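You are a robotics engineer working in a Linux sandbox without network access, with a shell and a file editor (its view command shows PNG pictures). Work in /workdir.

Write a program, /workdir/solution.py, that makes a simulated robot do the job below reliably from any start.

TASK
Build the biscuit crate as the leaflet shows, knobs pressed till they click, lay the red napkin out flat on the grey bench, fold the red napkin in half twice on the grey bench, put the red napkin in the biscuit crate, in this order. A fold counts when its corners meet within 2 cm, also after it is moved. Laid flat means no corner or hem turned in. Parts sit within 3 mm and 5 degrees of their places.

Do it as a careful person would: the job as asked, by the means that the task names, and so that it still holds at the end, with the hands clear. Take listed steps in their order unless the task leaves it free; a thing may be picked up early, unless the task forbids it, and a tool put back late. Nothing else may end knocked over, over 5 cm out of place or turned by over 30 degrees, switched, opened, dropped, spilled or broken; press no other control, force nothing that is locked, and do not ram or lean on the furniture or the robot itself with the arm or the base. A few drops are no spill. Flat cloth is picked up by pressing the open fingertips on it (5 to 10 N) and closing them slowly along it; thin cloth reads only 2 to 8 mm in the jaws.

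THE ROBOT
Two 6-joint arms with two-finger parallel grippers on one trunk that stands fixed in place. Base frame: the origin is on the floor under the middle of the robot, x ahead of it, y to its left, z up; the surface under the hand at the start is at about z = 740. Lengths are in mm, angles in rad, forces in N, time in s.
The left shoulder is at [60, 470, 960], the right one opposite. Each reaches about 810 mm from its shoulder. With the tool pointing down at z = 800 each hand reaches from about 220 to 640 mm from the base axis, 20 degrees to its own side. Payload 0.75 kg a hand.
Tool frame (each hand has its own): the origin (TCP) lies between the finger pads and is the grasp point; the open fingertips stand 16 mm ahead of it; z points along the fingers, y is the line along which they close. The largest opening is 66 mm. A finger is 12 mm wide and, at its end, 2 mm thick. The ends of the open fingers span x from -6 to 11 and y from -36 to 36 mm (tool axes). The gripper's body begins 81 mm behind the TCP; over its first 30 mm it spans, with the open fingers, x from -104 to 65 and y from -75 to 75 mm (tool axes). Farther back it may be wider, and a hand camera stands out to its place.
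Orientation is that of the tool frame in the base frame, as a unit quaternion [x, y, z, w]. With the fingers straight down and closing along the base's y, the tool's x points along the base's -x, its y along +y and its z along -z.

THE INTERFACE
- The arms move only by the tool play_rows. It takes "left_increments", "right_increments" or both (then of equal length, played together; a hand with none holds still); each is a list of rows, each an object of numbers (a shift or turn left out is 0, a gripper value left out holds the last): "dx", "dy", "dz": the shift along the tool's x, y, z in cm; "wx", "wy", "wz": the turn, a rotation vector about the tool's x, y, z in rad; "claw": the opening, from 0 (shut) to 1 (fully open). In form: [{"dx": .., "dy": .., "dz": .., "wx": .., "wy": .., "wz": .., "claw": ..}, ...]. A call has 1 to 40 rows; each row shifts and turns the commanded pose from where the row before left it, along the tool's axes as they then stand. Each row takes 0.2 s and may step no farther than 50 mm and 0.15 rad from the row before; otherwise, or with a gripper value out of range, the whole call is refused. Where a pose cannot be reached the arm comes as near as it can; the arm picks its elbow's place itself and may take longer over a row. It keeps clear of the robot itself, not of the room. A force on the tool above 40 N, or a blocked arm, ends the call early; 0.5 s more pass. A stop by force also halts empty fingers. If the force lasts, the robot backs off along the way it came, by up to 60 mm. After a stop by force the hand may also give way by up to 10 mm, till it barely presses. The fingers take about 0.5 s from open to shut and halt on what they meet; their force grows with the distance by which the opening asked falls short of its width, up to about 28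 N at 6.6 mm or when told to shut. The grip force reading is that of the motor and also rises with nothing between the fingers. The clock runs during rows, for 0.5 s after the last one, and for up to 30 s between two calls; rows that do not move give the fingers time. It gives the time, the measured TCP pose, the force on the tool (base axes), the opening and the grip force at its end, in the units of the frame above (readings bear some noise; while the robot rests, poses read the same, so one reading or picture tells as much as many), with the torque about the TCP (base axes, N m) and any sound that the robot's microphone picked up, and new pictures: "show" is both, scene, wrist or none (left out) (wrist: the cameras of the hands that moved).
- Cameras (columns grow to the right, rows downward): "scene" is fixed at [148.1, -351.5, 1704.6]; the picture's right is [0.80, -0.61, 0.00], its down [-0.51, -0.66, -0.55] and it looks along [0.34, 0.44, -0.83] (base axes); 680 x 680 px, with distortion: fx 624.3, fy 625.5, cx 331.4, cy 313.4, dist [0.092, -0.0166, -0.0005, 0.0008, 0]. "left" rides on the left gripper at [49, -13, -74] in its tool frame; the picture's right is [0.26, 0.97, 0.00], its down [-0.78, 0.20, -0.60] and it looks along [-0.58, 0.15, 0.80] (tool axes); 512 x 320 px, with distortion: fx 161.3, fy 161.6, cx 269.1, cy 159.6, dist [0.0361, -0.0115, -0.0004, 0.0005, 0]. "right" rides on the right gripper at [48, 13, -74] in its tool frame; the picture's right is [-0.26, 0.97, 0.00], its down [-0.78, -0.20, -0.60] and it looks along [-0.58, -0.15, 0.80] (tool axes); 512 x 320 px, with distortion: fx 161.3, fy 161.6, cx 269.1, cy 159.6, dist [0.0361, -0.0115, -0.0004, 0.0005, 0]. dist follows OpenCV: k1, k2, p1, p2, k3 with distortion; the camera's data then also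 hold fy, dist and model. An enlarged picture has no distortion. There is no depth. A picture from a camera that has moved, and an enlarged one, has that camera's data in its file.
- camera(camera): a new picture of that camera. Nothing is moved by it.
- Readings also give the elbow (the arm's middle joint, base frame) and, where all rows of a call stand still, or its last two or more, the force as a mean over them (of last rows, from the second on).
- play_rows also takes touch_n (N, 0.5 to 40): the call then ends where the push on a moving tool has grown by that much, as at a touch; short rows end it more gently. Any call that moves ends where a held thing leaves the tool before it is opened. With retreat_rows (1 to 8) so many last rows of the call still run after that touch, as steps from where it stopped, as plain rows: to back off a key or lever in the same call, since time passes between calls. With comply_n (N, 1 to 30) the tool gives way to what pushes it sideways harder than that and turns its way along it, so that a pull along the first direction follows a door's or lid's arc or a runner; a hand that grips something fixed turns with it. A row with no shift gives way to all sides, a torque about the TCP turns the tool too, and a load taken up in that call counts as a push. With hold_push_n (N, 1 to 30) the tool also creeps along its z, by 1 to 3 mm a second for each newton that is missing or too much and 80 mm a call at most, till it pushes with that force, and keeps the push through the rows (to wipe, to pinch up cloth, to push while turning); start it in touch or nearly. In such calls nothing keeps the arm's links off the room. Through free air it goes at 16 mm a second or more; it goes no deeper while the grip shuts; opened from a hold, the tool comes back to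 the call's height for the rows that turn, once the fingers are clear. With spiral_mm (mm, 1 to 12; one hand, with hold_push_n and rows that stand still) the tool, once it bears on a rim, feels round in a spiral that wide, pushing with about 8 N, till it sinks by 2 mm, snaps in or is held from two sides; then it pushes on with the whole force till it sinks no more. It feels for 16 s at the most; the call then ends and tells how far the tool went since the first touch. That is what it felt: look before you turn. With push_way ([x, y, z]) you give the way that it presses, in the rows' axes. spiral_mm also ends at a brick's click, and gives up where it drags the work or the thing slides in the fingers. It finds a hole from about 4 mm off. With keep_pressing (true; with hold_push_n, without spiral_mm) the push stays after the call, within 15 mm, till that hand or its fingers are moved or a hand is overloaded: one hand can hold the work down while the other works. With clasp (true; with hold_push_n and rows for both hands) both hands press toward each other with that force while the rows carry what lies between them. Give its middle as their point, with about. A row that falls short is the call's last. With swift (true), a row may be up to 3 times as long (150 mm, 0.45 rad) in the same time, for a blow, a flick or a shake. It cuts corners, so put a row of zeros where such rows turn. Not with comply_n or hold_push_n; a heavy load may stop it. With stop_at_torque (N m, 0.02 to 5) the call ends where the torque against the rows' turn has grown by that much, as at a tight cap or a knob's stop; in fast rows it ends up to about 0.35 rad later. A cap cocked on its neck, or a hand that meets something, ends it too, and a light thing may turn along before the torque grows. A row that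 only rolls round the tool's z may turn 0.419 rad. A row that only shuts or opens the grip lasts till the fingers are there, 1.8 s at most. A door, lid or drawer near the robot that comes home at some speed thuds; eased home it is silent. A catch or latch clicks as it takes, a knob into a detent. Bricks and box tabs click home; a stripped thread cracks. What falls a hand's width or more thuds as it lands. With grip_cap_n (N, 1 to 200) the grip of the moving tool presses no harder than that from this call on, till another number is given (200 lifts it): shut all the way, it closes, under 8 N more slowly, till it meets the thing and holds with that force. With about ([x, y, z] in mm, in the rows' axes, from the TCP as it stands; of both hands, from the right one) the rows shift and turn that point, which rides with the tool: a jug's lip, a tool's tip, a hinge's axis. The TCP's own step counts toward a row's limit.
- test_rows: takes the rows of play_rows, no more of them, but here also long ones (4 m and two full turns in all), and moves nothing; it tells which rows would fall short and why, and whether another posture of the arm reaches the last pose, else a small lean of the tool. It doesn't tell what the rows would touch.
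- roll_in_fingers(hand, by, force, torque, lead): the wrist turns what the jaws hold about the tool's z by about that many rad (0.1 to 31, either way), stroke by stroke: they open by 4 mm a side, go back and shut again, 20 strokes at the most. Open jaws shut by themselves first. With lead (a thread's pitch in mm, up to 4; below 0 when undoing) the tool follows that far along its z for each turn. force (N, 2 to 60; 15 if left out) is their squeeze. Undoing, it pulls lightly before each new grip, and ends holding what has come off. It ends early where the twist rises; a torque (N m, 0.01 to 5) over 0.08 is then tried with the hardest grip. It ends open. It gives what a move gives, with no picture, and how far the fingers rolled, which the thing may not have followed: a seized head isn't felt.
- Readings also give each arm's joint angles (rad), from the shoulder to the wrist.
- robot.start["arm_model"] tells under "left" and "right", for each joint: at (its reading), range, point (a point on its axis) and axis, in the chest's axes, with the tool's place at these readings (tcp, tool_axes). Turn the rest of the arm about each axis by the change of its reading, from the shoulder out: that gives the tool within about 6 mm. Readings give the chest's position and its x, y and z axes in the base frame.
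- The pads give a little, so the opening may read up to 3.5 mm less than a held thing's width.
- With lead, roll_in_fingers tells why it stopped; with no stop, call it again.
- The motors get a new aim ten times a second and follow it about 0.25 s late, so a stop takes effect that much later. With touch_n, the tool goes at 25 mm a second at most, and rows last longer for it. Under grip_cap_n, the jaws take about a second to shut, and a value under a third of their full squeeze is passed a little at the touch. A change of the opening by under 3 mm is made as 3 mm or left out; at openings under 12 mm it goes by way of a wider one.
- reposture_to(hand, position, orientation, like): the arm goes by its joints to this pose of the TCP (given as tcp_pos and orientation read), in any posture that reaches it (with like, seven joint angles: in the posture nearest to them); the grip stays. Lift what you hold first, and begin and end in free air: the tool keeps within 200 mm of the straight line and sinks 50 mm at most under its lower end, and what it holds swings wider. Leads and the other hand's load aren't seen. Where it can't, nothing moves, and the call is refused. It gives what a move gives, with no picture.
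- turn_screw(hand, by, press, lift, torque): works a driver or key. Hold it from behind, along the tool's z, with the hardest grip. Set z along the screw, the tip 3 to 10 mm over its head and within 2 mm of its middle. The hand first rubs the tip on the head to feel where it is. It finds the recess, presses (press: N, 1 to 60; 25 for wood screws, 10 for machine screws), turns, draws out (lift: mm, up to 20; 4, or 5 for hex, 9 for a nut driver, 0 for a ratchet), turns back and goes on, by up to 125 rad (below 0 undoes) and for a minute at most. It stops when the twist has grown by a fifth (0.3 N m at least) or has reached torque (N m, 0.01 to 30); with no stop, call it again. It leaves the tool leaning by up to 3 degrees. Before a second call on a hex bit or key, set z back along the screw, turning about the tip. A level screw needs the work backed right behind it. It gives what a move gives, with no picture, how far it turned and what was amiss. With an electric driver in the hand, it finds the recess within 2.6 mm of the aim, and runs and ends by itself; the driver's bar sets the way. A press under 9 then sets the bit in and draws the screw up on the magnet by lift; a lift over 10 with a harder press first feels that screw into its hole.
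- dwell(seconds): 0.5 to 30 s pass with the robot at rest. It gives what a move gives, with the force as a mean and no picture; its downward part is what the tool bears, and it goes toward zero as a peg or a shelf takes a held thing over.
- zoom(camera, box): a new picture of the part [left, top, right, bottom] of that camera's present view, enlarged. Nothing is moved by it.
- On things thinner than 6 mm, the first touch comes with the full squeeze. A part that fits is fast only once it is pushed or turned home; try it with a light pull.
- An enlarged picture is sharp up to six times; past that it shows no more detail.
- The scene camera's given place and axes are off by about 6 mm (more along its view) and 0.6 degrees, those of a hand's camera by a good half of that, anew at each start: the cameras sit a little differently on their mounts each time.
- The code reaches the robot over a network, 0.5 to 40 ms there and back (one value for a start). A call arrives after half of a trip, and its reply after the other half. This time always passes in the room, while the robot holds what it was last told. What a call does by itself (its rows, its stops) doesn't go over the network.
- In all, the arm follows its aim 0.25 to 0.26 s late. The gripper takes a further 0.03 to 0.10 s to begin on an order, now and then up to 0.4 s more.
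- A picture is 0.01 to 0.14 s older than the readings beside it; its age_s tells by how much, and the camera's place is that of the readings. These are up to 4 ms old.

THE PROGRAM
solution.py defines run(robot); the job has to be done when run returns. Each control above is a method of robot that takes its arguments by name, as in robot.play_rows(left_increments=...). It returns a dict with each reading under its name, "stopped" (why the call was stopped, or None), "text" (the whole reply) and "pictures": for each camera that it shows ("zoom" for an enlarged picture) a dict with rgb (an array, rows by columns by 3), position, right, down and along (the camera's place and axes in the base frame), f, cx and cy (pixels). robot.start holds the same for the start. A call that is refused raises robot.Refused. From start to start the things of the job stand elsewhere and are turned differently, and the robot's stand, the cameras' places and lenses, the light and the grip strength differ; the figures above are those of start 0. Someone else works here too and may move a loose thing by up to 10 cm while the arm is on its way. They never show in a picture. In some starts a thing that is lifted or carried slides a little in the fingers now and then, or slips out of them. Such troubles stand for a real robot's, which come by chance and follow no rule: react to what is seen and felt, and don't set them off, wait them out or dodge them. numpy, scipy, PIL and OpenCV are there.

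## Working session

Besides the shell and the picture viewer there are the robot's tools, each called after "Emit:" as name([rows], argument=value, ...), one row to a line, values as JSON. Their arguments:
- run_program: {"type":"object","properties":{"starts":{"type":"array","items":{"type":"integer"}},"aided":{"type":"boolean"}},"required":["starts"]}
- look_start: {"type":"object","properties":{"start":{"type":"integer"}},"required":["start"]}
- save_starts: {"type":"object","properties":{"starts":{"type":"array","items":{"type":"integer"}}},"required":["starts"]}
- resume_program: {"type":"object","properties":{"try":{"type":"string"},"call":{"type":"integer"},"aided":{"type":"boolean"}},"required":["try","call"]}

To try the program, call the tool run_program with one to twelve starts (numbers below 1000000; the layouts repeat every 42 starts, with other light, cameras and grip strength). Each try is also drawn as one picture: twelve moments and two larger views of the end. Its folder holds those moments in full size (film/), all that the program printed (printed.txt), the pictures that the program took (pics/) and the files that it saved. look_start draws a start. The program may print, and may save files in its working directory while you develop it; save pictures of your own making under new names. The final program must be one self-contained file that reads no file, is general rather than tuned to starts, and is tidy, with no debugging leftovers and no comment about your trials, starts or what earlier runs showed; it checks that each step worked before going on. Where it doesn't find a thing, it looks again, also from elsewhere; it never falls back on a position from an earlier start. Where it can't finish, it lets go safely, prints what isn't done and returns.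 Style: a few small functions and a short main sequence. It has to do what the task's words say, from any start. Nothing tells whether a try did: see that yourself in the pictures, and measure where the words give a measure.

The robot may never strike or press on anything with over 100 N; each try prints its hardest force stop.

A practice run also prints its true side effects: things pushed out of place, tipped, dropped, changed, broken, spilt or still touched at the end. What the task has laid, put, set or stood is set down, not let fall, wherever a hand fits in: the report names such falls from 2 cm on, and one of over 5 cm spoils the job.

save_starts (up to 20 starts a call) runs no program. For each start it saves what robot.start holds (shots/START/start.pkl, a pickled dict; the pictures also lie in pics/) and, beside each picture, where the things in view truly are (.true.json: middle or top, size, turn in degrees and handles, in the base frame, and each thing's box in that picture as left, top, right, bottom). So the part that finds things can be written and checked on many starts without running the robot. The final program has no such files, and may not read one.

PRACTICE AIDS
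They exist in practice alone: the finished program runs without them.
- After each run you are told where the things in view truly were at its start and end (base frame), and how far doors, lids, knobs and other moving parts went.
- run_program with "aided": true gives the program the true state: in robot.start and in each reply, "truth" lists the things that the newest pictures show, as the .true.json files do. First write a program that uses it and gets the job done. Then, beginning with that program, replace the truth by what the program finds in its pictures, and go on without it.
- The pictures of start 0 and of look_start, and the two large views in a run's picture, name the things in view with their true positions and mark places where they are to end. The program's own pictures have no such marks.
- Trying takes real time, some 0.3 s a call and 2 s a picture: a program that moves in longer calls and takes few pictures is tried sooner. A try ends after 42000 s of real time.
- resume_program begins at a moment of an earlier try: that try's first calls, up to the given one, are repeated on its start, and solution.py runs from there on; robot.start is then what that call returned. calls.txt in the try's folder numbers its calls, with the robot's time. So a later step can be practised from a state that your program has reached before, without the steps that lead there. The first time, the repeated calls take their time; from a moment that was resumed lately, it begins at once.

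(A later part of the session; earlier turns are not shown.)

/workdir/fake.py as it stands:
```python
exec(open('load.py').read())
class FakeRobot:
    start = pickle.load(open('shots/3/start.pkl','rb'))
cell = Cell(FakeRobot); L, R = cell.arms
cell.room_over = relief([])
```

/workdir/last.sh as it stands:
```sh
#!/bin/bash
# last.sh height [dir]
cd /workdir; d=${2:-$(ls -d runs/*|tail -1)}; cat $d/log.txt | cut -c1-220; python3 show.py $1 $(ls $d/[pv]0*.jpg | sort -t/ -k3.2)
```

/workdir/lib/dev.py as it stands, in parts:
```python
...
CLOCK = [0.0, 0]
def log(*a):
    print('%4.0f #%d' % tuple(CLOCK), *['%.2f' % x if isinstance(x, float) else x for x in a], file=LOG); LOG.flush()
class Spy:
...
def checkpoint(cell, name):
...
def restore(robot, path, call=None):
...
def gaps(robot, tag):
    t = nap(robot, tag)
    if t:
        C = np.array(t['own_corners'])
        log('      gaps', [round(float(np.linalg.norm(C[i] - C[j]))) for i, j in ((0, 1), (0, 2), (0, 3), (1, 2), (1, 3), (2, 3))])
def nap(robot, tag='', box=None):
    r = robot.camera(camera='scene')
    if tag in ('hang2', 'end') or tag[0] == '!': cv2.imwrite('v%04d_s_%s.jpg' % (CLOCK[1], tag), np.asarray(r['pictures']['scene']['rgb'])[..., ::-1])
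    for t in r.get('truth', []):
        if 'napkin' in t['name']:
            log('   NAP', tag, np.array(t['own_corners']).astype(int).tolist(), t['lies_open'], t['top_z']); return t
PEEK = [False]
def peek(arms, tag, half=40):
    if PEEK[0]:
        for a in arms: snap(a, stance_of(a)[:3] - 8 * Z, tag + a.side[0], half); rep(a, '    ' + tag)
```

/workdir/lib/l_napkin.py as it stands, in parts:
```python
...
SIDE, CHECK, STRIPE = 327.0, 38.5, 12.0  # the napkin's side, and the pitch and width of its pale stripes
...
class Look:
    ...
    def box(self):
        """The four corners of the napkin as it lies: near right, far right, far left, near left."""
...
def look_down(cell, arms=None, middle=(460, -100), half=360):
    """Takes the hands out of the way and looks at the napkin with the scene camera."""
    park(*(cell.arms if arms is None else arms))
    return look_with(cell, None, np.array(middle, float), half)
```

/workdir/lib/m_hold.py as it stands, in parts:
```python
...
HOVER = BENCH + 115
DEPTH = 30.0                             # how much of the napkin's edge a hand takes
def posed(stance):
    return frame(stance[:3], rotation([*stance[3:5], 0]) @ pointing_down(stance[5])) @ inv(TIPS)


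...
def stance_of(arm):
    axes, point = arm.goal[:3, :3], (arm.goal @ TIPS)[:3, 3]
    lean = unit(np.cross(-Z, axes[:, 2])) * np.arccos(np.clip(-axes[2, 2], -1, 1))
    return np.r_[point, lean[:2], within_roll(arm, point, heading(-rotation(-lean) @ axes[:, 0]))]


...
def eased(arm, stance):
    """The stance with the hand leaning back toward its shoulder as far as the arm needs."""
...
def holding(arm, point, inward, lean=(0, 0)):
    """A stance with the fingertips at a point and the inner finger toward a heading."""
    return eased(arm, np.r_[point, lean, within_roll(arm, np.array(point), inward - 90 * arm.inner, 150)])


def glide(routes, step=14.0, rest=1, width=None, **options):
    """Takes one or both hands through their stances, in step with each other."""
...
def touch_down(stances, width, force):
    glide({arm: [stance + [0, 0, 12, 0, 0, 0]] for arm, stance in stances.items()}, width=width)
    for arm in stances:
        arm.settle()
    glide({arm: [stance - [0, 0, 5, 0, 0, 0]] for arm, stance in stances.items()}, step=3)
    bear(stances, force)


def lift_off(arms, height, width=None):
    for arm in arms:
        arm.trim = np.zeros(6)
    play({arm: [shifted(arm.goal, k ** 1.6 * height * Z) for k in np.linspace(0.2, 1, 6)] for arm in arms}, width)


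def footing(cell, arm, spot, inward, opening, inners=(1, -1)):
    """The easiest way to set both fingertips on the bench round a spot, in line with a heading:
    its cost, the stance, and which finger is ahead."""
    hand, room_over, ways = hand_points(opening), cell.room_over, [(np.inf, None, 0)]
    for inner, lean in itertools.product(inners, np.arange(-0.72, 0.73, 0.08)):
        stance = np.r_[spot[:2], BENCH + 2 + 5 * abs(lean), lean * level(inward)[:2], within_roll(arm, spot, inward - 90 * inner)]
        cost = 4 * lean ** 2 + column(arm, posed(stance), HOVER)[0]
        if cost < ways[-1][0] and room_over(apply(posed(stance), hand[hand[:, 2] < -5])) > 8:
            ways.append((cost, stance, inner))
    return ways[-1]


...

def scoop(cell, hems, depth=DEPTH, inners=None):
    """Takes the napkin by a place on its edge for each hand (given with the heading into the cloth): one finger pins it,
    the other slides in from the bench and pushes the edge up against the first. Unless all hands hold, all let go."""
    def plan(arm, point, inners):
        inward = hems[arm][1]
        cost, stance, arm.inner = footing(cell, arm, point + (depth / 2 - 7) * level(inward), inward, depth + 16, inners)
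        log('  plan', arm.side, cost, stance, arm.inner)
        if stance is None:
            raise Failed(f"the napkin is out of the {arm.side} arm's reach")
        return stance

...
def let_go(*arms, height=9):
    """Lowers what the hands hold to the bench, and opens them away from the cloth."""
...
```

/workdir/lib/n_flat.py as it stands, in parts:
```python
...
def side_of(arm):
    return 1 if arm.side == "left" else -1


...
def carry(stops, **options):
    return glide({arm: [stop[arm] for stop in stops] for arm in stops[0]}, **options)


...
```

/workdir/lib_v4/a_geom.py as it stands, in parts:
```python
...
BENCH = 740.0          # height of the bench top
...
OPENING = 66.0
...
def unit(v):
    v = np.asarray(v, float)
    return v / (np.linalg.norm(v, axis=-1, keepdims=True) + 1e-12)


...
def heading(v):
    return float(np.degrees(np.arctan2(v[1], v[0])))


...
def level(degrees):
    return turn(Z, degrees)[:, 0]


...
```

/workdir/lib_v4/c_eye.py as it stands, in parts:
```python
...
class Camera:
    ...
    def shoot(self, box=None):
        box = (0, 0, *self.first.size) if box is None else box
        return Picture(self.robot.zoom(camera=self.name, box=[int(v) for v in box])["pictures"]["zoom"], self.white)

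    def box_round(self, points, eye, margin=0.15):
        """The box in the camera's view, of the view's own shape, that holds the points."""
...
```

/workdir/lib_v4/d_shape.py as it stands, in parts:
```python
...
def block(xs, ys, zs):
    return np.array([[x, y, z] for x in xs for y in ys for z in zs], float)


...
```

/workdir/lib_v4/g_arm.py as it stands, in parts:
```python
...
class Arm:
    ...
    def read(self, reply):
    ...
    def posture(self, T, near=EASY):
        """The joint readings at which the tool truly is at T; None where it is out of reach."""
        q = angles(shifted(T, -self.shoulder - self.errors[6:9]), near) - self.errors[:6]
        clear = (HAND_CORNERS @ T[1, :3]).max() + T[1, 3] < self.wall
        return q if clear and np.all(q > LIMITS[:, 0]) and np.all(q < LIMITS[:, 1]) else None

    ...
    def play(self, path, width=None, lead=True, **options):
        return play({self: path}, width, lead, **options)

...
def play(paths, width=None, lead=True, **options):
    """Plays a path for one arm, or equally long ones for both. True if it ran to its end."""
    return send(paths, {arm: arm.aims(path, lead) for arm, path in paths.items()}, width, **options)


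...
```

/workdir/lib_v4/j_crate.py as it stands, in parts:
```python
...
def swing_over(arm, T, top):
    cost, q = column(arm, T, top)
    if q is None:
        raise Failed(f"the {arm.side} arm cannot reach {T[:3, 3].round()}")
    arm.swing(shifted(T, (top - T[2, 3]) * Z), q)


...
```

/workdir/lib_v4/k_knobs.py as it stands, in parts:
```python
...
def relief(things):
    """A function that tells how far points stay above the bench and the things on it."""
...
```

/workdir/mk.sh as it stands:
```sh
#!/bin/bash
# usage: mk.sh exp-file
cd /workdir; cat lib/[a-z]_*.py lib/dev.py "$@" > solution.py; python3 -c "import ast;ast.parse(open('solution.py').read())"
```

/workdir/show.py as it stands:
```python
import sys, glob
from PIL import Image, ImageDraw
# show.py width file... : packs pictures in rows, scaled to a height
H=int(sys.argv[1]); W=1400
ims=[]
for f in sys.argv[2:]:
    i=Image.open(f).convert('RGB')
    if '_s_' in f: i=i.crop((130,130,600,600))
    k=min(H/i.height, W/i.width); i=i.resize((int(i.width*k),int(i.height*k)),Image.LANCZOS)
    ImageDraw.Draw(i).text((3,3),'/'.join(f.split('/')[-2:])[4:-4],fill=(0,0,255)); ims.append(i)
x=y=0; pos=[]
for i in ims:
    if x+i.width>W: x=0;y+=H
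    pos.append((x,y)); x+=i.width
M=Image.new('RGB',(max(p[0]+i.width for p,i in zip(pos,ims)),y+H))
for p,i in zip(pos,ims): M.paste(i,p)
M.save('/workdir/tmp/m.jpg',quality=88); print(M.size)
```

View /workdir/tmp/m.jpg

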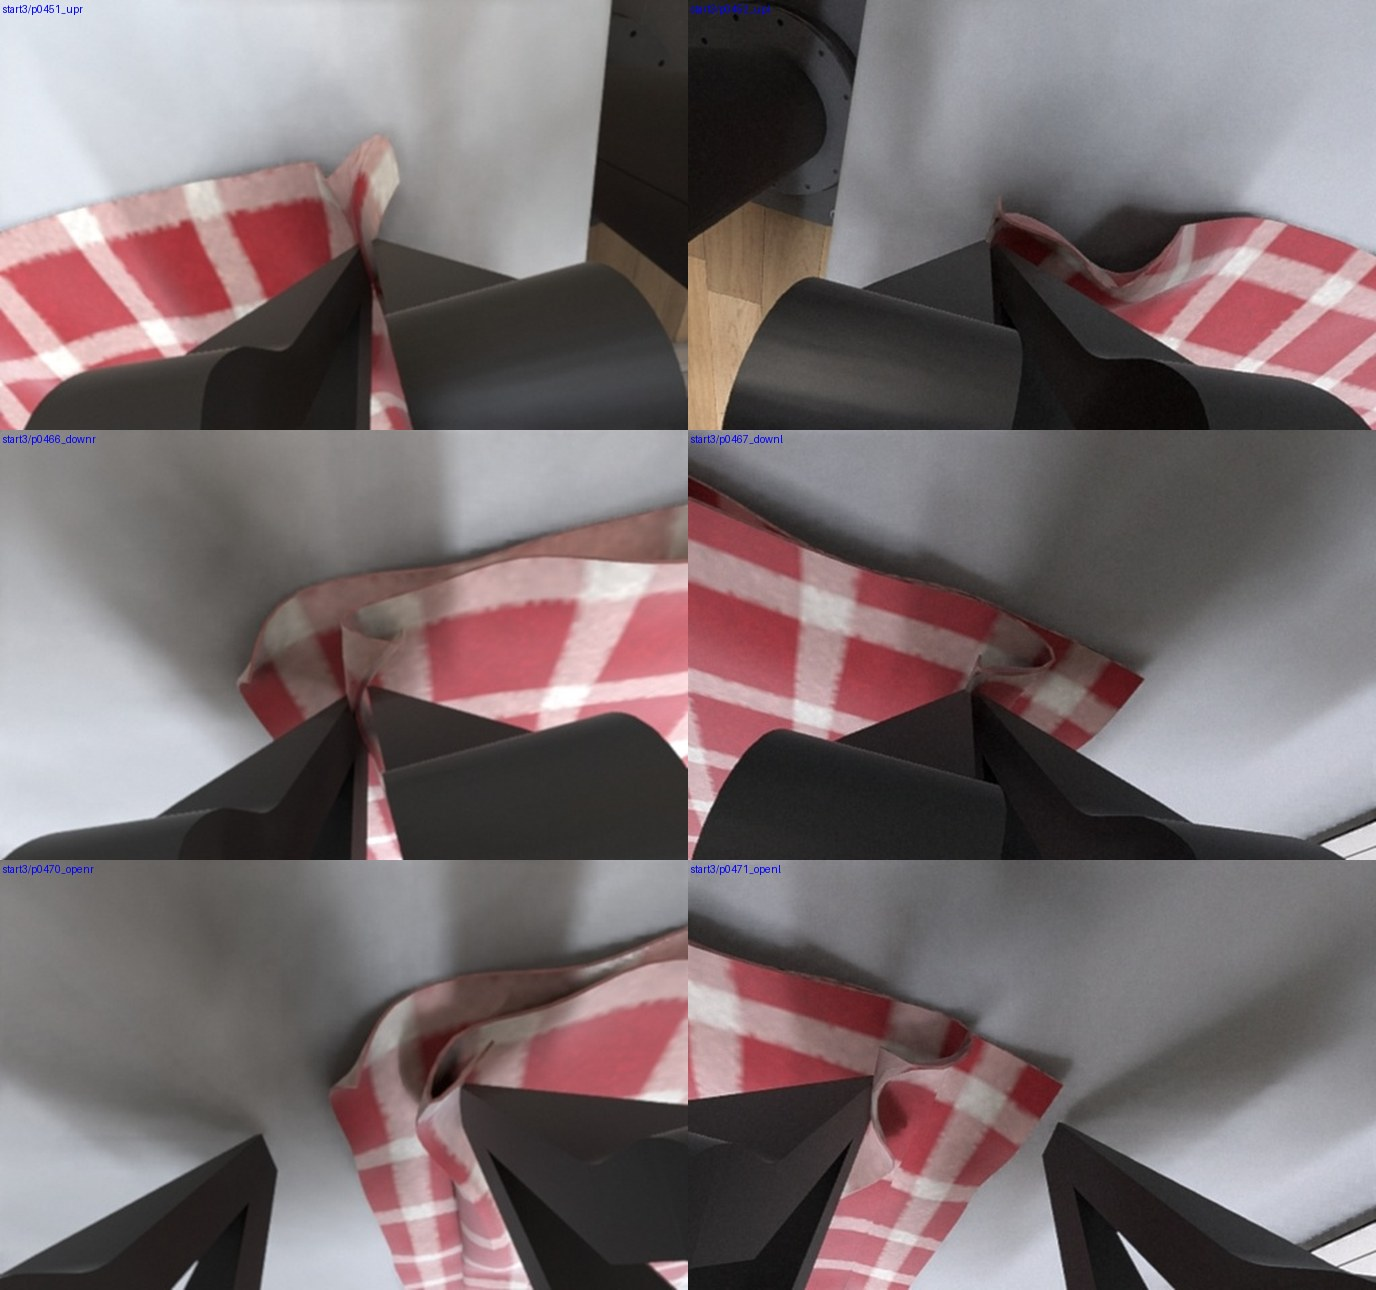

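```bash
cd /workdir; grep -n "def pinch" -A32 exp/cl.py | head -70; grep -il "pinch" runs/*/log.txt; grep -ih "pinch" runs/*/log.txt | cut -c1-160 | head -70
```

```text
208:def pinch2(poses, opening, force=6, rows=1, **options):
209-    touch_down(poses, opening, force)
210-    for a in poses: rep(a, ' press')
211-    for _ in range(3):
212-        if play({a: [a.goal] * (rows + 1) for a in poses}, np.r_[opening * (1 - np.linspace(1 / rows, 1, rows)), 0], lead=False, **options): break
213-        bear(poses, force); rows = 1
214-    w = [a.width for a in poses]
215-    lift_off(poses, width=0)
216-    log('PINCH', opening, force, options, w, [a.width for a in poses])
217-    return all(a.width > 0.5 for a in poses)
218-
219-
220-def spread(inwards, opening, force=3, travel=0.5):
221-    poses = {a: shifted(a.goal, (BENCH + 1 - tip_of(a)[2]) * Z) for a in inwards}
222-    touch_down(poses, 0, force)
223-    ks = np.r_[np.linspace(0.2, 1, 5), 1]
224-    play({a: [shifted(a.goal, -k * travel * opening * level(i)) for k in ks] for a, i in inwards.items()}, opening * ks, lead=False)
225-    lift_off(inwards, (4, 10, 20, 35, 50))
226-
227-
228:def pinch3(poses, inwards, opening, force=3, travel=0.5, rows=10, eye=None, tag='', **options):
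229-    touch_down(poses, opening, force)
230-    for a in poses: rep(a, ' press')
231-    if eye: [snap(a, tip_of(a), tag + 'press', 45) for a in poses]
232-    ks = np.r_[np.linspace(1 / rows, 1, rows), 1, 1]
233-    starts = {a: a.goal for a in poses}
234-    for _ in range(4):
235-        if play({a: [shifted(starts[a], k * travel * opening * level(inwards[a])) for k in ks] for a in poses}, opening * (1 - ks), lead=False, **options): break
236-        bear(poses, force); ks = ks[opening * (1 - ks) <= max(max(a.width for a in poses) - 3, 0)]
237-    w = [a.width for a in poses]
238-    lift_off(poses, (4, 9, 15, 22, 32, 45, 45), width=0)
239-    log('PINCH', tag, opening, force, options, w, [a.width for a in poses])
240-    if eye: [snap(a, tip_of(a) - 20 * Z, tag + 'up', 55) for a in poses]
241-    return all(a.width > 0.5 for a in poses)
runs/009_start3/log.txt
runs/025_start3/log.txt
runs/028_start3/log.txt
runs/029_start3/log.txt
runs/030_start3/log.txt
runs/031_start3/log.txt
  16 pinch r p [ 503.2 -300.4  758.6] err [0. 0. 0.] [0. 0. 0.] F [-2.8 -1.   9.9] w 7.6  
 434 #331    NAP pinched [[548, 167, 765], [594, -120, 755], [306, -160, 746], [282, 163, 741]] 0.89 786.00
 530 #350 PINCH 36 6 {'grip_cap_n': 200} [7.6, 2.9] [0.0, 1.8]
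 554 #365 PINCH 36 6 {'grip_cap_n': 40} [1.9, 1.9] [1.8, 1.8]
 582 #380 PINCH 50 6 {'grip_cap_n': 200} [6.8, 3.4] [1.6, 2.2]
 610 #395 PINCH 26 6 {'grip_cap_n': 40} [0.0, 1.3] [0.0, 0.0]
 638 #411 PINCH 36 3 {'grip_cap_n': 40} [3.4, 3.0] [2.2, 1.9]
 671 #426 PINCH 36 10 {'grip_cap_n': 40} [4.8, 3.1] [0.0, 2.1]
 696 #441 PINCH 26 6 {'grip_cap_n': 200} [0.0, 2.2] [0.0, 2.2]
 724 #456 PINCH 20 6 {'grip_cap_n': 40} [2.7, 2.2] [0.4, 0.6]
 748 #472 PINCH 36 3 {'grip_cap_n': 200} [1.9, 0.0] [1.8, 0.0]
 772 #487 PINCH 50 6 {'grip_cap_n': 40} [7.5, 1.8] [2.5, 1.8]
 797 #502 PINCH 30 8 {'grip_cap_n': 40} [1.9, 1.8] [1.9, 1.8]
 825 #517 PINCH 30 8 {'grip_cap_n': 200} [3.1, 3.1] [1.6, 2.4]
 533 #352 PINCH 52 2.50 {'grip_cap_n': 40} [2.4, 2.2] [2.2, 2.2]
 576 #374 PINCH 60 2.50 {'grip_cap_n': 40} [5.0] [1.6]
 573 #375 PINCH scoopR 60 4 {'grip_cap_n': 200} [12.2] [11.8]
 598 #393 PINCH bothL 56 6 {'grip_cap_n': 10} [2.7] [2.2]
 627 #412 PINCH alongR 56 6 {'grip_cap_n': 10} [13.5] [13.0]
 656 #432 PINCH scoopR2 60 4 {'grip_cap_n': 12} [13.0] [2.5]
 537 #357 PINCH 52 2.50 {'grip_cap_n': 40} [2.2, 6.1] [2.2, 1.9]
```

```bash
cd /workdir; cat > exp/fp.py <<'E'


def survey_cloth(cell, middle=(440, 0), half=260):
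    return look_down(cell, None, middle, half)


def zoomed(cell, at, tag, half=200):
    pic = cell.scene.shoot(cell.scene.box_round(np.asarray(at) + block([-half, half], [-half, half], [0]), cell.scene_eye, 0))
    cv2.imwrite('p%04d_%s.jpg' % (CLOCK[1], tag), pic.rgb[..., ::-1])


def pinch(cell, spots, inward, opening=42, force=4):
    stances = {}
    for arm, spot in spots.items():
        cost, stances[arm], arm.inner = footing(cell, arm, spot, inward, opening)
        log('  plan', arm.side, cost, stances[arm], arm.inner)
        swing_over(arm, posed(stances[arm]), HOVER)
    glide({arm: [stance + [0, 0, 55, 0, 0, 0]] for arm, stance in stances.items()}, 20, 0, OPENING)
    touch_down(stances, opening, force)
    peek(spots, 'press')
    shut = np.array([0.25, 0.5, 0.75, 1, 1, 1, 1])
    if not play({arm: [arm.goal] * 7 for arm in spots}, np.where(opening * (1 - shut) < 14, 0, opening * (1 - shut)), False, grip_cap_n=40):
        play({arm: [arm.goal] * 2 for arm in spots}, 0, False)
    w = [arm.width for arm in spots]
    lift_off(spots, 16, 0)
    log('  PINCHED', opening, w, [arm.width for arm in spots]); peek(spots, 'up')
    if all(arm.width > 1 for arm in spots):
        return True
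    let_go(*spots)
    return False


def brush(cell, arms, way, stops):
    """stops: (along, up) from where the hands are"""
    start = {arm: stance_of(arm) for arm in arms}
    at = lambda a, along, up: eased(a, np.r_[start[a][:2] + along * level(way)[:2], BENCH + up, start[a][3:]])
    return lambda *stops, **k: glide({a: [at(a, *s) for s in stops] for a in arms}, **k)
E
cat > exp/f1.py <<'E'


def run(robot):
    robot = Spy(robot)
    cell = restore(robot, '/workdir/runs/039_start3/flat.pkl'); L, R = cell.arms
    cell.room_over = relief(cell.things)
    PEEK[0] = True
    for _ in range(3):
        look = survey_cloth(cell); gaps(robot, 'flat')
        C = look.box(); log('corners', C.ravel())
        n = unit(C[3] + C[2] - C[1] - C[0]); way = heading(n) - 90
        if pinch(cell, {R: (C[0] + C[1]) / 2 + 24 * n, L: (C[2] + C[3]) / 2 - 24 * n}, way + 180): break
    go = brush(cell, [L, R], way, None)
    go((0, 100), (-100, 185), step=12, rest=4); gaps(robot, 'hang'); zoomed(cell, [330, 0, 830], 'hang')
    go((-100, 150), (-80, 130), (-30, 90), (10, 45), (40, 14), step=8); gaps(robot, 'laid'); peek([L, R], 'laid')
    let_go(L, R)
    look = survey_cloth(cell); gaps(robot, 'fold1'); C = look.box(); log(C.ravel()); zoomed(cell, C.mean(0), 'fold1')
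    checkpoint(cell, 'fold1')
    n = unit(C[3] + C[2] - C[1] - C[0]); way = heading(n) + 180
    if pinch(cell, {R: C.mean(0)}, way + 180):
        go = brush(cell, [R], way, None)
        go((0, 100), (-40, 200), step=12, rest=4); gaps(robot, 'hang'); zoomed(cell, [350, 0, 830], 'hang')
        go((-40, 160), (-20, 135), (30, 90), (70, 45), (100, 16), step=8); gaps(robot, 'laid'); peek([R], 'laid')
        let_go(R, height=12)
    look = survey_cloth(cell); gaps(robot, 'fold2'); C = look.box(); log(C.ravel()); zoomed(cell, C.mean(0), 'fold2', 120)
    checkpoint(cell, 'fold2')
E
./mk.sh exp/fp.py exp/f1.py
```

```text
(no output)
```

Emit:
resume_program(try="039_start3", call=426, aided=true)

```text
start 3: the program ran to its end; ended at 697 s after 56 calls; force stops 0; side effects: none; picture: runs/045_start3/film.png
truly, at the start (base frame, mm): crate base middle [493.0, 64.0, 779.0], turned -78.0 degrees; green fir side middle [475.0, 405.0, 773.0], turned 0.0 degrees; red star side middle [475.0, 370.0, 773.0], turned 0.0 degrees; cream arched side middle [475.0, 335.0, 784.0], turned 0.0 degrees; green fir side middle [475.0, 300.0, 773.0], turned 0.0 degrees; handle rail middle [475.0, 486.0, 781.0], turned 0.0 degrees; handle rail middle [475.0, 443.0, 781.0], turned 0.0 degrees; red corner knob middle [303.0, 489.0, 759.0], turned -78.0 degrees; red corner knob middle [277.0, 421.0, 752.0], turned 149.0 degrees; red corner knob middle [320.0, 347.0, 759.0], turned -102.0 degrees; red corner knob middle [268.0, 248.0, 750.0], turned -119.0 degrees; red napkin middle [428.0, -245.0, 756.0], its own corners [[388.0, -284.0, 741.0], [329.0, -239.0, 754.0], [415.0, -145.0, 741.0], [532.0, -329.0, 741.0]], 35% lying open; grey bench top [645.0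, 30.0, 740.0], turned 90.0 degrees; biscuit crate top [493.0, 64.0, 749.0], turned -78.0 degrees; crate parts board middle [450.0, 390.0, 750.0], turned -90.0 degrees
truly, at the end (base frame, mm): crate base middle [366.0, -367.0, 779.0], turned -87.0 degrees; green fir side middle [475.0, 405.0, 773.0], turned 0.0 degrees; red star side middle [475.0, 370.0, 773.0], turned 0.0 degrees; cream arched side middle [475.0, 335.0, 784.0], turned 0.0 degrees; green fir side middle [475.0, 300.0, 773.0], turned 0.0 degrees; handle rail middle [475.0, 486.0, 781.0], turned 0.0 degrees; handle rail middle [475.0, 443.0, 781.0], turned 0.0 degrees; red corner knob middle [303.0, 489.0, 759.0], turned -78.0 degrees; red corner knob middle [277.0, 421.0, 752.0], turned 149.0 degrees; red corner knob middle [320.0, 347.0, 759.0], turned -102.0 degrees; red corner knob middle [268.0, 248.0, 750.0], turned -119.0 degrees; red napkin middle [417.0, -10.0, 756.0], its own corners [[411.0, 161.0, 741.0], [411.0, -91.0, 741.0], [397.0, -9.0, 741.0], [345.0, 20.0, 742.0]], 22% lying open; grey bench top [645.0, 30.0, 740.0], turned 90.0 degrees; crate parts board middle [450.0, 390.0, 750.0], turned -90.0 degrees
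```

```bash
cd /workdir; ./last.sh 260
```

```text
   0 #428    NAP flat [[580, 178, 742], [585, -145, 751], [268, -159, 741], [257, 164, 741]] 0.96 751.00
   0 #428       gaps [323, 459, 323, 317, 451, 323]
   0 #428 corners [ 269.7 -165.1  741.   596.  -150.3  741.   584.   181.4  741.   254.5  162.5  741. ]
   0 #428   plan right 0.09 [ 431.9 -133.7  742.     0.     0.    92.4] 1
 617 #429   plan left 0.08 [420.2 148.  742.    0.    0.  -87.6] -1
 627 #437     press r p [ 431.9 -130.1  755.9] err [ 0.2 -0.1 -0. ] [ 0.1 -0.3  0.2] F [-2.9 -2.7 11.1] w 41.90
 627 #438     press l p [419.3 143.7 757. ] err [-1.1 -0.5 -0. ] [ 0.  -0.1 -0.3] F [-5.1  3.6 11.9] w 41.70
 636 #440   PINCHED 42 [2.9, 3.1] [1.6, 1.8]
 636 #441     up r p [ 429.7 -131.1  770.1] err [-2.  -1.1 -1.8] [-0.3  0.3  0.1] F [ 4.   3.7 -6.2] w 1.60
 636 #442     up l p [418.8 144.7 771.7] err [-1.6  0.5 -1.3] [ 0.4  0.1 -0.3] F [ 4.8 -3.9 -6.6] w 1.80
 641 #444    NAP hang [[325, 167, 776], [343, -156, 782], [319, -158, 778], [308, 165, 778]] 0.08 942.00
 641 #444       gaps [324, 325, 17, 24, 323, 323]
 649 #447    NAP laid [[327, 168, 741], [339, -161, 741], [324, -151, 743], [316, 162, 741]] 0.46 770.00
 649 #447       gaps [329, 319, 13, 18, 324, 313]
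 649 #448     laid l p [460.2 147.  770. ] err [-0.1  1.1 -0. ] [ 0.1 -0.3 -0.2] F [-10.7   8.3   2.7] w 1.80
 649 #449     laid r p [ 470.6 -129.   769.3] err [-1.1 -0.7 -0.7] [ 0.1 -0.3  0.1] F [-12.2  -9.2   2.4] w 1.60
 658 #457    NAP fold1 [[329, 170, 741], [339, -161, 741], [324, -151, 743], [317, 164, 741]] 0.49 758.00
 658 #457       gaps [331, 321, 13, 18, 326, 315]
 658 #457 [ 327.5 -159.6  741.   489.9 -159.3  741.   478.9  178.7  741.   318.8  170.5  741. ]
 658 #458 CHECKPOINT fold1
 658 #458   plan right 0.73 [403.8   7.6 743.6   0.   -0.3 181.7] -1
 668 #465     press r p [394.9   7.1 756.3] err [-0.3 -0.3 -0.2] [-0.  -0.3  0.2] F [-2.6 -1.6 12.1] w 41.90
 677 #467   PINCHED 42 [4.3] [1.8]
 677 #468     up r p [394.4   8.7 772.5] err [-0.8  1.4  0. ] [0.  0.1 0.2] F [ 2.3  2.8 -5.7] w 1.80
 682 #470    NAP hang [[384, 167, 741], [415, -89, 741], [365, 30, 778], [361, 50, 777]] 0.17 955.00
 682 #470       gaps [258, 143, 125, 134, 153, 20]
 689 #473    NAP laid [[409, 161, 741], [412, -93, 741], [398, -9, 742], [348, 22, 742]] 0.22 793.00
 689 #473       gaps [254, 170, 152, 85, 132, 59]
 689 #474     laid r p [398.4 -92.4 770.5] err [0.2 0.2 0.5] [0.1 0.2 0. ] F [ 7.1  9.9 -4.4] w 1.80
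 697 #481    NAP fold2 [[411, 161, 741], [411, -91, 741], [397, -9, 741], [345, 20, 742]] 0.22 795.00
 697 #481       gaps [252, 171, 156, 83, 129, 60]
 697 #481 [ 341.9 -101.2  741.   459.8  -86.2  741.   489.8  155.1  741.   356.3  163.1  741. ]
 697 #482 CHECKPOINT fold2
(1352, 1300)
```

View /workdir/tmp/m.jpg

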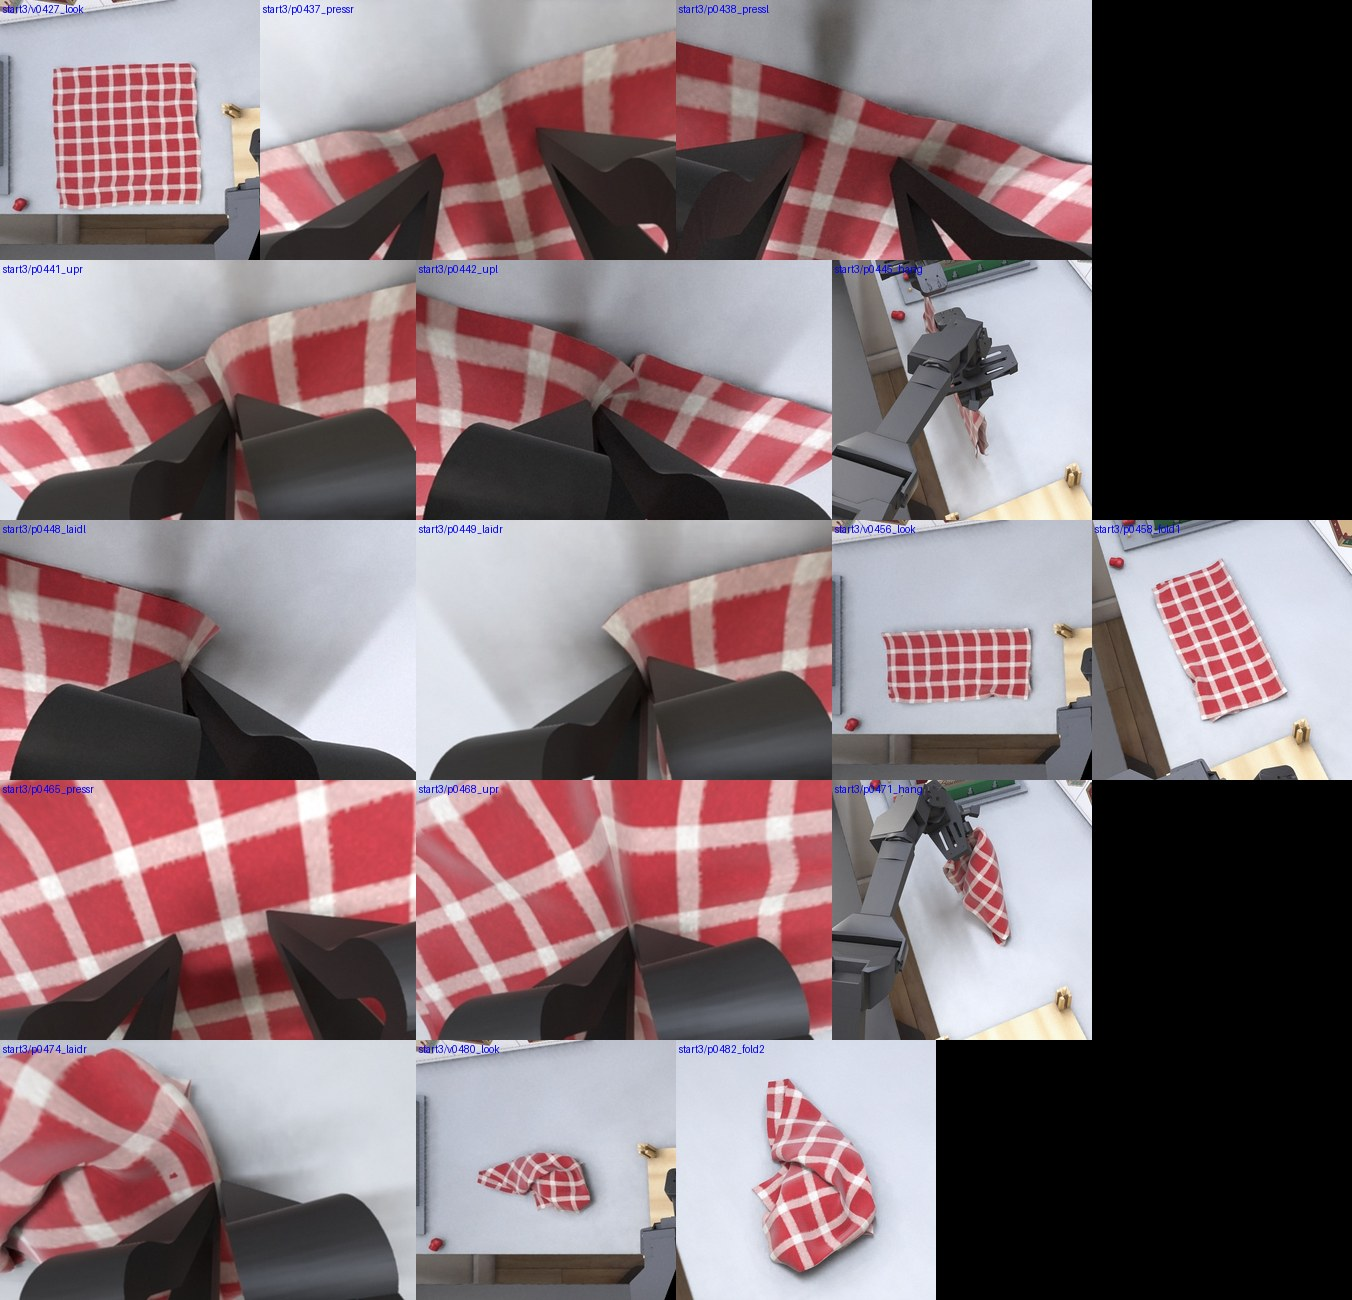

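```bash
cd /workdir; cp -r lib lib_v5; python3 - <<'E'
import re
p='lib/m_hold.py'; s=open(p).read()
s=s.replace('''def footing(cell, arm, spot, inward, opening, inners=(1, -1)):''','''def footing(cell, arm, spot, inward, opening, inners=(1, -1), leans=np.arange(-0.72, 0.73, 0.08)):''')
s=s.replace('''itertools.product(inners, np.arange(-0.72, 0.73, 0.08))''','''itertools.product(inners, leans)''')
s=s.replace('''def scoop(cell, hems, depth=DEPTH, inners=None):''','''def scoop(cell, hems, depth=DEPTH, inners=None, leans=None):''')
s=s.replace('''inward, depth + 16, inners)''','''inward, depth + 16, inners, *([[leans[arm]]] if leans else []))''')
s=s.replace("inward - 90 * arm.inner, 150)","inward - 90 * arm.inner, 160)")
open(p,'w').write(s)
E
cat >> exp/fp.py <<'E'


def bar(cell, centre, inward, half, up, leans=None):
    return {arm: holding(arm, np.r_[centre[:2], BENCH + up] + side_of(arm) * half * level(inward + 90), inward,
                         (leans[arm] if leans else 0) * level(inward)[:2]) for arm in cell.arms}


def fold_one(cell, look):
    L, R = cell.arms
    C = look.box(); log('corners', C.ravel())
    n = unit(C[3] + C[2] - C[1] - C[0]); way = heading(n) - 90
    spots = {R: (C[0] + C[1]) / 2 + 24 * n, L: (C[2] + C[3]) / 2 - 24 * n}
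    if not pinch(cell, spots, way): return False
    half = np.linalg.norm(spots[L] - spots[R]) / 2
    end = np.array([365, 100, 0]) + SIDE / 2 * level(-65) - 62 * level(25)
    at = lambda *stops: [bar(cell, end + back * level(25), 25, half, up) for back, up in stops]
    carry([bar(cell, C.mean(0), way, half, 120)] + at((190, 185)), step=14, rest=4); gaps(cell.robot, 'hang')
    carry(at((190, 150), (170, 130), (120, 90), (80, 45), (45, 16), (0, 12)), step=8); gaps(cell.robot, 'laid')
    let_go(L, R)
    return True


def fold_two(cell, look):
    L, R = cell.arms
    C = look.box(); C = np.roll(C, -np.argmax(C @ level(150)), 0); log('corners', C.ravel())
    # C[0] near end, crease side; C[3] near end, hem side
    across = unit(C[3] + C[2] - C[1] - C[0]); way = heading(across) - 90
    hems = {R: (C[0] + 20 * across, way), L: (C[3] - 20 * across, way)}
    leans = {R: 0.12, L: -0.3}
    if not scoop(cell, hems, 32, {R: 1, L: -1}, leans): return False
    gaps(cell.robot, 'scooped')
    start, half = (stance_of(L) + stance_of(R))[:3] / 2, np.linalg.norm((stance_of(L) - stance_of(R))[:2]) / 2
    at = lambda *stops: [bar(cell, start + along * level(way), way, half, up, leans) for along, up in stops]
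    carry(at((40, 120), (0, 260), (-60, 320)), step=16, rest=4); gaps(cell.robot, 'hang'); zoomed(cell, start + 100 * Z, 'hang')
    carry(at((-60, 290), (-45, 272), (10, 235), (70, 185), (135, 130)), step=10, rest=2); gaps(cell.robot, 'out'); zoomed(cell, start + 50 * Z, 'out')
    carry(at((100, 110), (50, 85)), step=8, rest=2); gaps(cell.robot, 'back')
    t = nap(cell.robot); own = np.array(t['own_corners']); free = own[own[:, 2] < 760].mean(0)
    to = (free - start) @ level(way) + 41
    log('to', to)
    carry(at((to + 12, 40), (to, 18)), step=6, rest=2); gaps(cell.robot, 'over'); peek([L, R], 'over')
    let_go(L, R, height=14)
    return True
E
cat > exp/f1.py <<'E'


def run(robot):
    robot = Spy(robot)
    cell = restore(robot, '/workdir/runs/039_start3/flat.pkl'); L, R = cell.arms
    cell.room_over = relief(cell.things)
    for _ in range(3):
        look = survey_cloth(cell); gaps(robot, 'flat')
        if fold_one(cell, look): break
    look = survey_cloth(cell); gaps(robot, 'fold1'); zoomed(cell, look.points.mean(0), 'fold1')
    checkpoint(cell, 'fold1')
    PEEK[0] = True
    for _ in range(3):
        done = fold_two(cell, look)
        look = survey_cloth(cell); gaps(robot, 'fold2'); zoomed(cell, look.points.mean(0), 'fold2', 120)
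        if done: break
    checkpoint(cell, 'fold2')
E
./mk.sh exp/fp.py exp/f1.py; cat > t23.py <<'E'
exec(open('fake.py').read())
exec(open('exp/fp.py').read())
way=-65; c=np.array([365,100,BENCH]); across=level(25)
leans={R:0.12,L:-0.3}
for arm,inner in ((R,1),(L,-1)):
    f=footing(cell,arm,c+side_of(arm)*61*across+9*level(way),way,48,[inner],[leans[arm]]); arm.inner=inner; print(f)
start=c+32*level(way)
for along,up in ((0,16),(40,120),(0,260),(-60,320),(10,235),(135,130),(50,85),(0,18)):
    b=bar(cell,start+along*level(way),way,61,up,leans)
    print(along,up,[(s[3:].round(2),None if a.posture(posed(s)) is None else a.posture(posed(s)).round(2)) for a,s in b.items()])
E
python3 t23.py
```

```text
(1.671098647046785, array([313.52,  66.06, 742.6 ,   0.05,  -0.11, 205.  ]), 1)
(0.46237543387706803, array([424.09, 117.62, 743.5 ,  -0.13,   0.27,  25.  ]), -1)
0 16 [(array([-0.17,  0.23, 25.  ]), array([-0.67,  0.91,  1.12, -0.3 ,  1.2 , -0.98])), (array([  0.1 ,  -0.14, 205.  ]), array([ 1.13,  0.9 ,  1.12, -0.1 ,  0.97, -2.4 ]))]
40 120 [(array([-0.3 ,  0.11, 25.  ]), array([-0.69,  0.76,  1.06, -0.32,  1.23, -1.03])), (array([  0.05,  -0.11, 205.  ]), array([ 1.07,  0.71,  1.12, -0.08,  1.22, -2.48]))]
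0 260 [(array([-0.3,  0.1, 25. ]), array([-0.66,  0.54,  0.97, -0.3 ,  1.53, -1.1 ])), (array([  0.26,  -0.22, 205.  ]), array([ 1.13,  0.54,  0.98, -0.09,  1.29, -2.43]))]
-60 320 [(array([-0.25,  0.14, 25.  ]), array([-0.61,  0.39,  1.01, -0.29,  1.71, -1.09])), (array([  0.55,  -0.32, 205.  ]), array([ 1.21,  0.48,  0.98, -0.11,  1.06, -2.34]))]
10 235 [(array([-0.3,  0.1, 25. ]), array([-0.67,  0.58,  0.99, -0.3 ,  1.47, -1.09])), (array([  0.21,  -0.19, 205.  ]), array([ 1.12,  0.57,  1.  , -0.08,  1.3 , -2.45]))]
135 130 [(array([-0.58, -0.12, 25.  ]), array([-0.74,  0.84,  0.95, -0.43,  0.89, -0.98])), (array([  0.05,  -0.11, 205.  ]), array([ 0.91,  0.52,  1.42, -0.06,  1.1 , -2.64]))]
50 85 [(array([-0.3 ,  0.11, 25.  ]), array([-0.7 ,  0.84,  1.03, -0.32,  1.18, -1.02])), (array([  0.05,  -0.11, 205.  ]), array([ 1.06,  0.73,  1.2 , -0.08,  1.12, -2.49]))]
0 18 [(array([-0.17,  0.23, 25.  ]), array([-0.67,  0.91,  1.12, -0.29,  1.2 , -0.98])), (array([  0.1 ,  -0.14, 205.  ]), array([ 1.13,  0.9 ,  1.12, -0.1 ,  0.97, -2.4 ]))]
```

Emit:
resume_program(try="039_start3", call=426, aided=true)

```text
start 3: the program crashed; ended at 689 s after 51 calls; force stops 0; side effects: napkin is still touched; picture: runs/046_start3/film.png
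truly, at the start (base frame, mm): crate base middle [493.0, 64.0, 779.0], turned -78.0 degrees; green fir side middle [475.0, 405.0, 773.0], turned 0.0 degrees; red star side middle [475.0, 370.0, 773.0], turned 0.0 degrees; cream arched side middle [475.0, 335.0, 784.0], turned 0.0 degrees; green fir side middle [475.0, 300.0, 773.0], turned 0.0 degrees; handle rail middle [475.0, 486.0, 781.0], turned 0.0 degrees; handle rail middle [475.0, 443.0, 781.0], turned 0.0 degrees; red corner knob middle [303.0, 489.0, 759.0], turned -78.0 degrees; red corner knob middle [277.0, 421.0, 752.0], turned 149.0 degrees; red corner knob middle [320.0, 347.0, 759.0], turned -102.0 degrees; red corner knob middle [268.0, 248.0, 750.0], turned -119.0 degrees; red napkin middle [428.0, -245.0, 756.0], its own corners [[388.0, -284.0, 741.0], [329.0, -239.0, 754.0], [415.0, -145.0, 741.0], [532.0, -329.0, 741.0]], 35% lying open; grey bench top [645.0, 30.0, 740.0], turned 90.0 degrees; biscuit crate top [493.0, 64.0, 749.0], turned -78.0 degrees; crate parts board middle [450.0, 390.0, 750.0], turned -90.0 degrees
truly, at the end (base frame, mm): crate base middle [366.0, -367.0, 779.0], turned -87.0 degrees; green fir side middle [475.0, 405.0, 773.0], turned 0.0 degrees; red star side middle [475.0, 370.0, 773.0], turned 0.0 degrees; cream arched side middle [475.0, 335.0, 784.0], turned 0.0 degrees; green fir side middle [475.0, 300.0, 773.0], turned 0.0 degrees; handle rail middle [475.0, 486.0, 781.0], turned 0.0 degrees; handle rail middle [475.0, 443.0, 781.0], turned 0.0 degrees; red corner knob middle [303.0, 489.0, 759.0], turned -78.0 degrees; red corner knob middle [277.0, 421.0, 752.0], turned 149.0 degrees; red corner knob middle [320.0, 347.0, 759.0], turned -102.0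 degrees; red corner knob middle [268.0, 248.0, 750.0], turned -119.0 degrees; red napkin middle [354.0, 25.0, 764.0], its own corners [[466.0, 66.0, 823.0], [403.0, 112.0, 748.0], [321.0, 103.0, 741.0], [343.0, -1.0, 754.0]], 30% lying open; grey bench top [645.0, 30.0, 740.0], turned 90.0 degrees; crate parts board middle [450.0, 390.0, 750.0], turned -90.0 degrees; biscuit crate leaflet middle [806.0, 117.0, 873.0], turned -82.0 degrees
Traceback (most recent call last):
  File "solution.py", line 1940, in run
    done = fold_two(cell, look)
  File "solution.py", line 1921, in fold_two
    t = nap(cell.robot); own = np.array(t['own_corners']); free = own[own[:, 2] < 760].mean(0)
  File "solution.py", line 1840, in nap
    if tag in ('hang2', 'end') or tag[0] == '!': cv2.imwrite('v%04d_s_%s.jpg' % (CLOCK[1], tag), np.asarray(r['pictures']['scene']['rgb'])[..., ::-1])
                                  ~~~^^^
IndexError: string index out of range
```

```bash
cd /workdir; ./last.sh 260
```

```text
   0 #428    NAP flat [[580, 178, 742], [585, -145, 751], [268, -159, 741], [257, 164, 741]] 0.96 751.00
   0 #428       gaps [323, 459, 323, 317, 451, 323]
   0 #428 corners [ 269.7 -165.1  741.   596.  -150.3  741.   584.   181.4  741.   254.5  162.5  741. ]
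   0 #428   plan right 0.09 [ 431.9 -133.7  742.    -0.    -0.    92.4] -1
 617 #429   plan left 0.08 [420.2 148.  742.   -0.   -0.  -87.6] 1
 632 #438   PINCHED 42 [1.9, 1.8] [1.8, 1.8]
 637 #440    NAP hang [[485, 158, 777], [640, -130, 787], [618, -134, 773], [468, 147, 778]] 0.11 940.00
 637 #440       gaps [327, 321, 20, 26, 326, 319]
 646 #442    NAP laid [[442, 139, 741], [574, -158, 752], [572, -156, 741], [425, 135, 741]] 0.48 770.00
 646 #442       gaps [325, 322, 17, 11, 329, 326]
 655 #450    NAP fold1 [[434, 140, 742], [570, -155, 752], [567, -154, 741], [417, 136, 741]] 0.49 760.00
 655 #450       gaps [325, 323, 17, 11, 329, 326]
 655 #451 CHECKPOINT fold1
 655 #451 corners [ 292.2   74.7  741.   438.7 -228.4  741.   581.2 -156.2  741.   436.7  145.   741. ]
 655 #451   plan right 2.17 [314.1  75.5 742.6   0.1  -0.1 206.4] 1
 655 #451   plan left 0.46 [422.8 128.1 743.5  -0.1   0.3  26.4] -1
 662 #456   edges (array([310.1,  83.6, 741. ]), -63.603645182047885) (array([418.8, 136.2, 741. ]), -63.603645182047885) [311.2  81.4 741. ] [419.9 133.9 741. ]
 662 #456   plan right 2.04 [315.2  73.3 742.6   0.1  -0.1 206.4] 1
 662 #456   plan left 0.46 [423.9 125.9 743.5  -0.1   0.3  26.4] -1
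 669 #462     press r p [311.6  69.9 756.1] err [ 1.4 -0.8 -0.2] [-0.  -0.5 -0.1] F [-0.8 -2.5 13. ] w 48.00
 669 #463     press l p [432.3 127.8 756.8] err [ 0.9 -1.8 -0. ] [-0.2 -0.3 -0.4] F [-4.7  4.2  6.7] w 47.50
 672 #465   SCOOPED 32 [2.7, 1.8] [2.5, 1.8]
 672 #466     up r p [320.5  49.4 771.2] err [-0.4  0.1 -1.1] [ 0.  -0.   0.2] F [ 7.8 16.5 -5.4] w 2.50
 672 #467     up l p [442.7 107.4 773.3] err [ 0.6 -0.6  0.5] [-0.1 -0.2 -0.1] F [ 3.2 -3.  -5.7] w 1.80
 672 #468    NAP scooped [[446, 110, 757], [565, -149, 752], [563, -147, 741], [408, 138, 741]] 0.47 776.00
 672 #468       gaps [285, 283, 50, 11, 327, 324]
 678 #470    NAP hang [[417, 165, 1060], [411, 150, 763], [347, 110, 742], [324, 161, 951]] 0.10 1075.00
 678 #470       gaps [297, 330, 143, 78, 207, 216]
 686 #473    NAP out [[503, -9, 867], [402, 113, 748], [323, 106, 741], [394, 3, 769]] 0.35 888.00
 686 #473       gaps [198, 248, 147, 80, 112, 128]
 689 #476    NAP back [[466, 66, 823], [403, 112, 748], [321, 103, 741], [343, -1, 754]] 0.30 843.00
 689 #476       gaps [108, 171, 156, 83, 128, 107]
(1300, 780)
```

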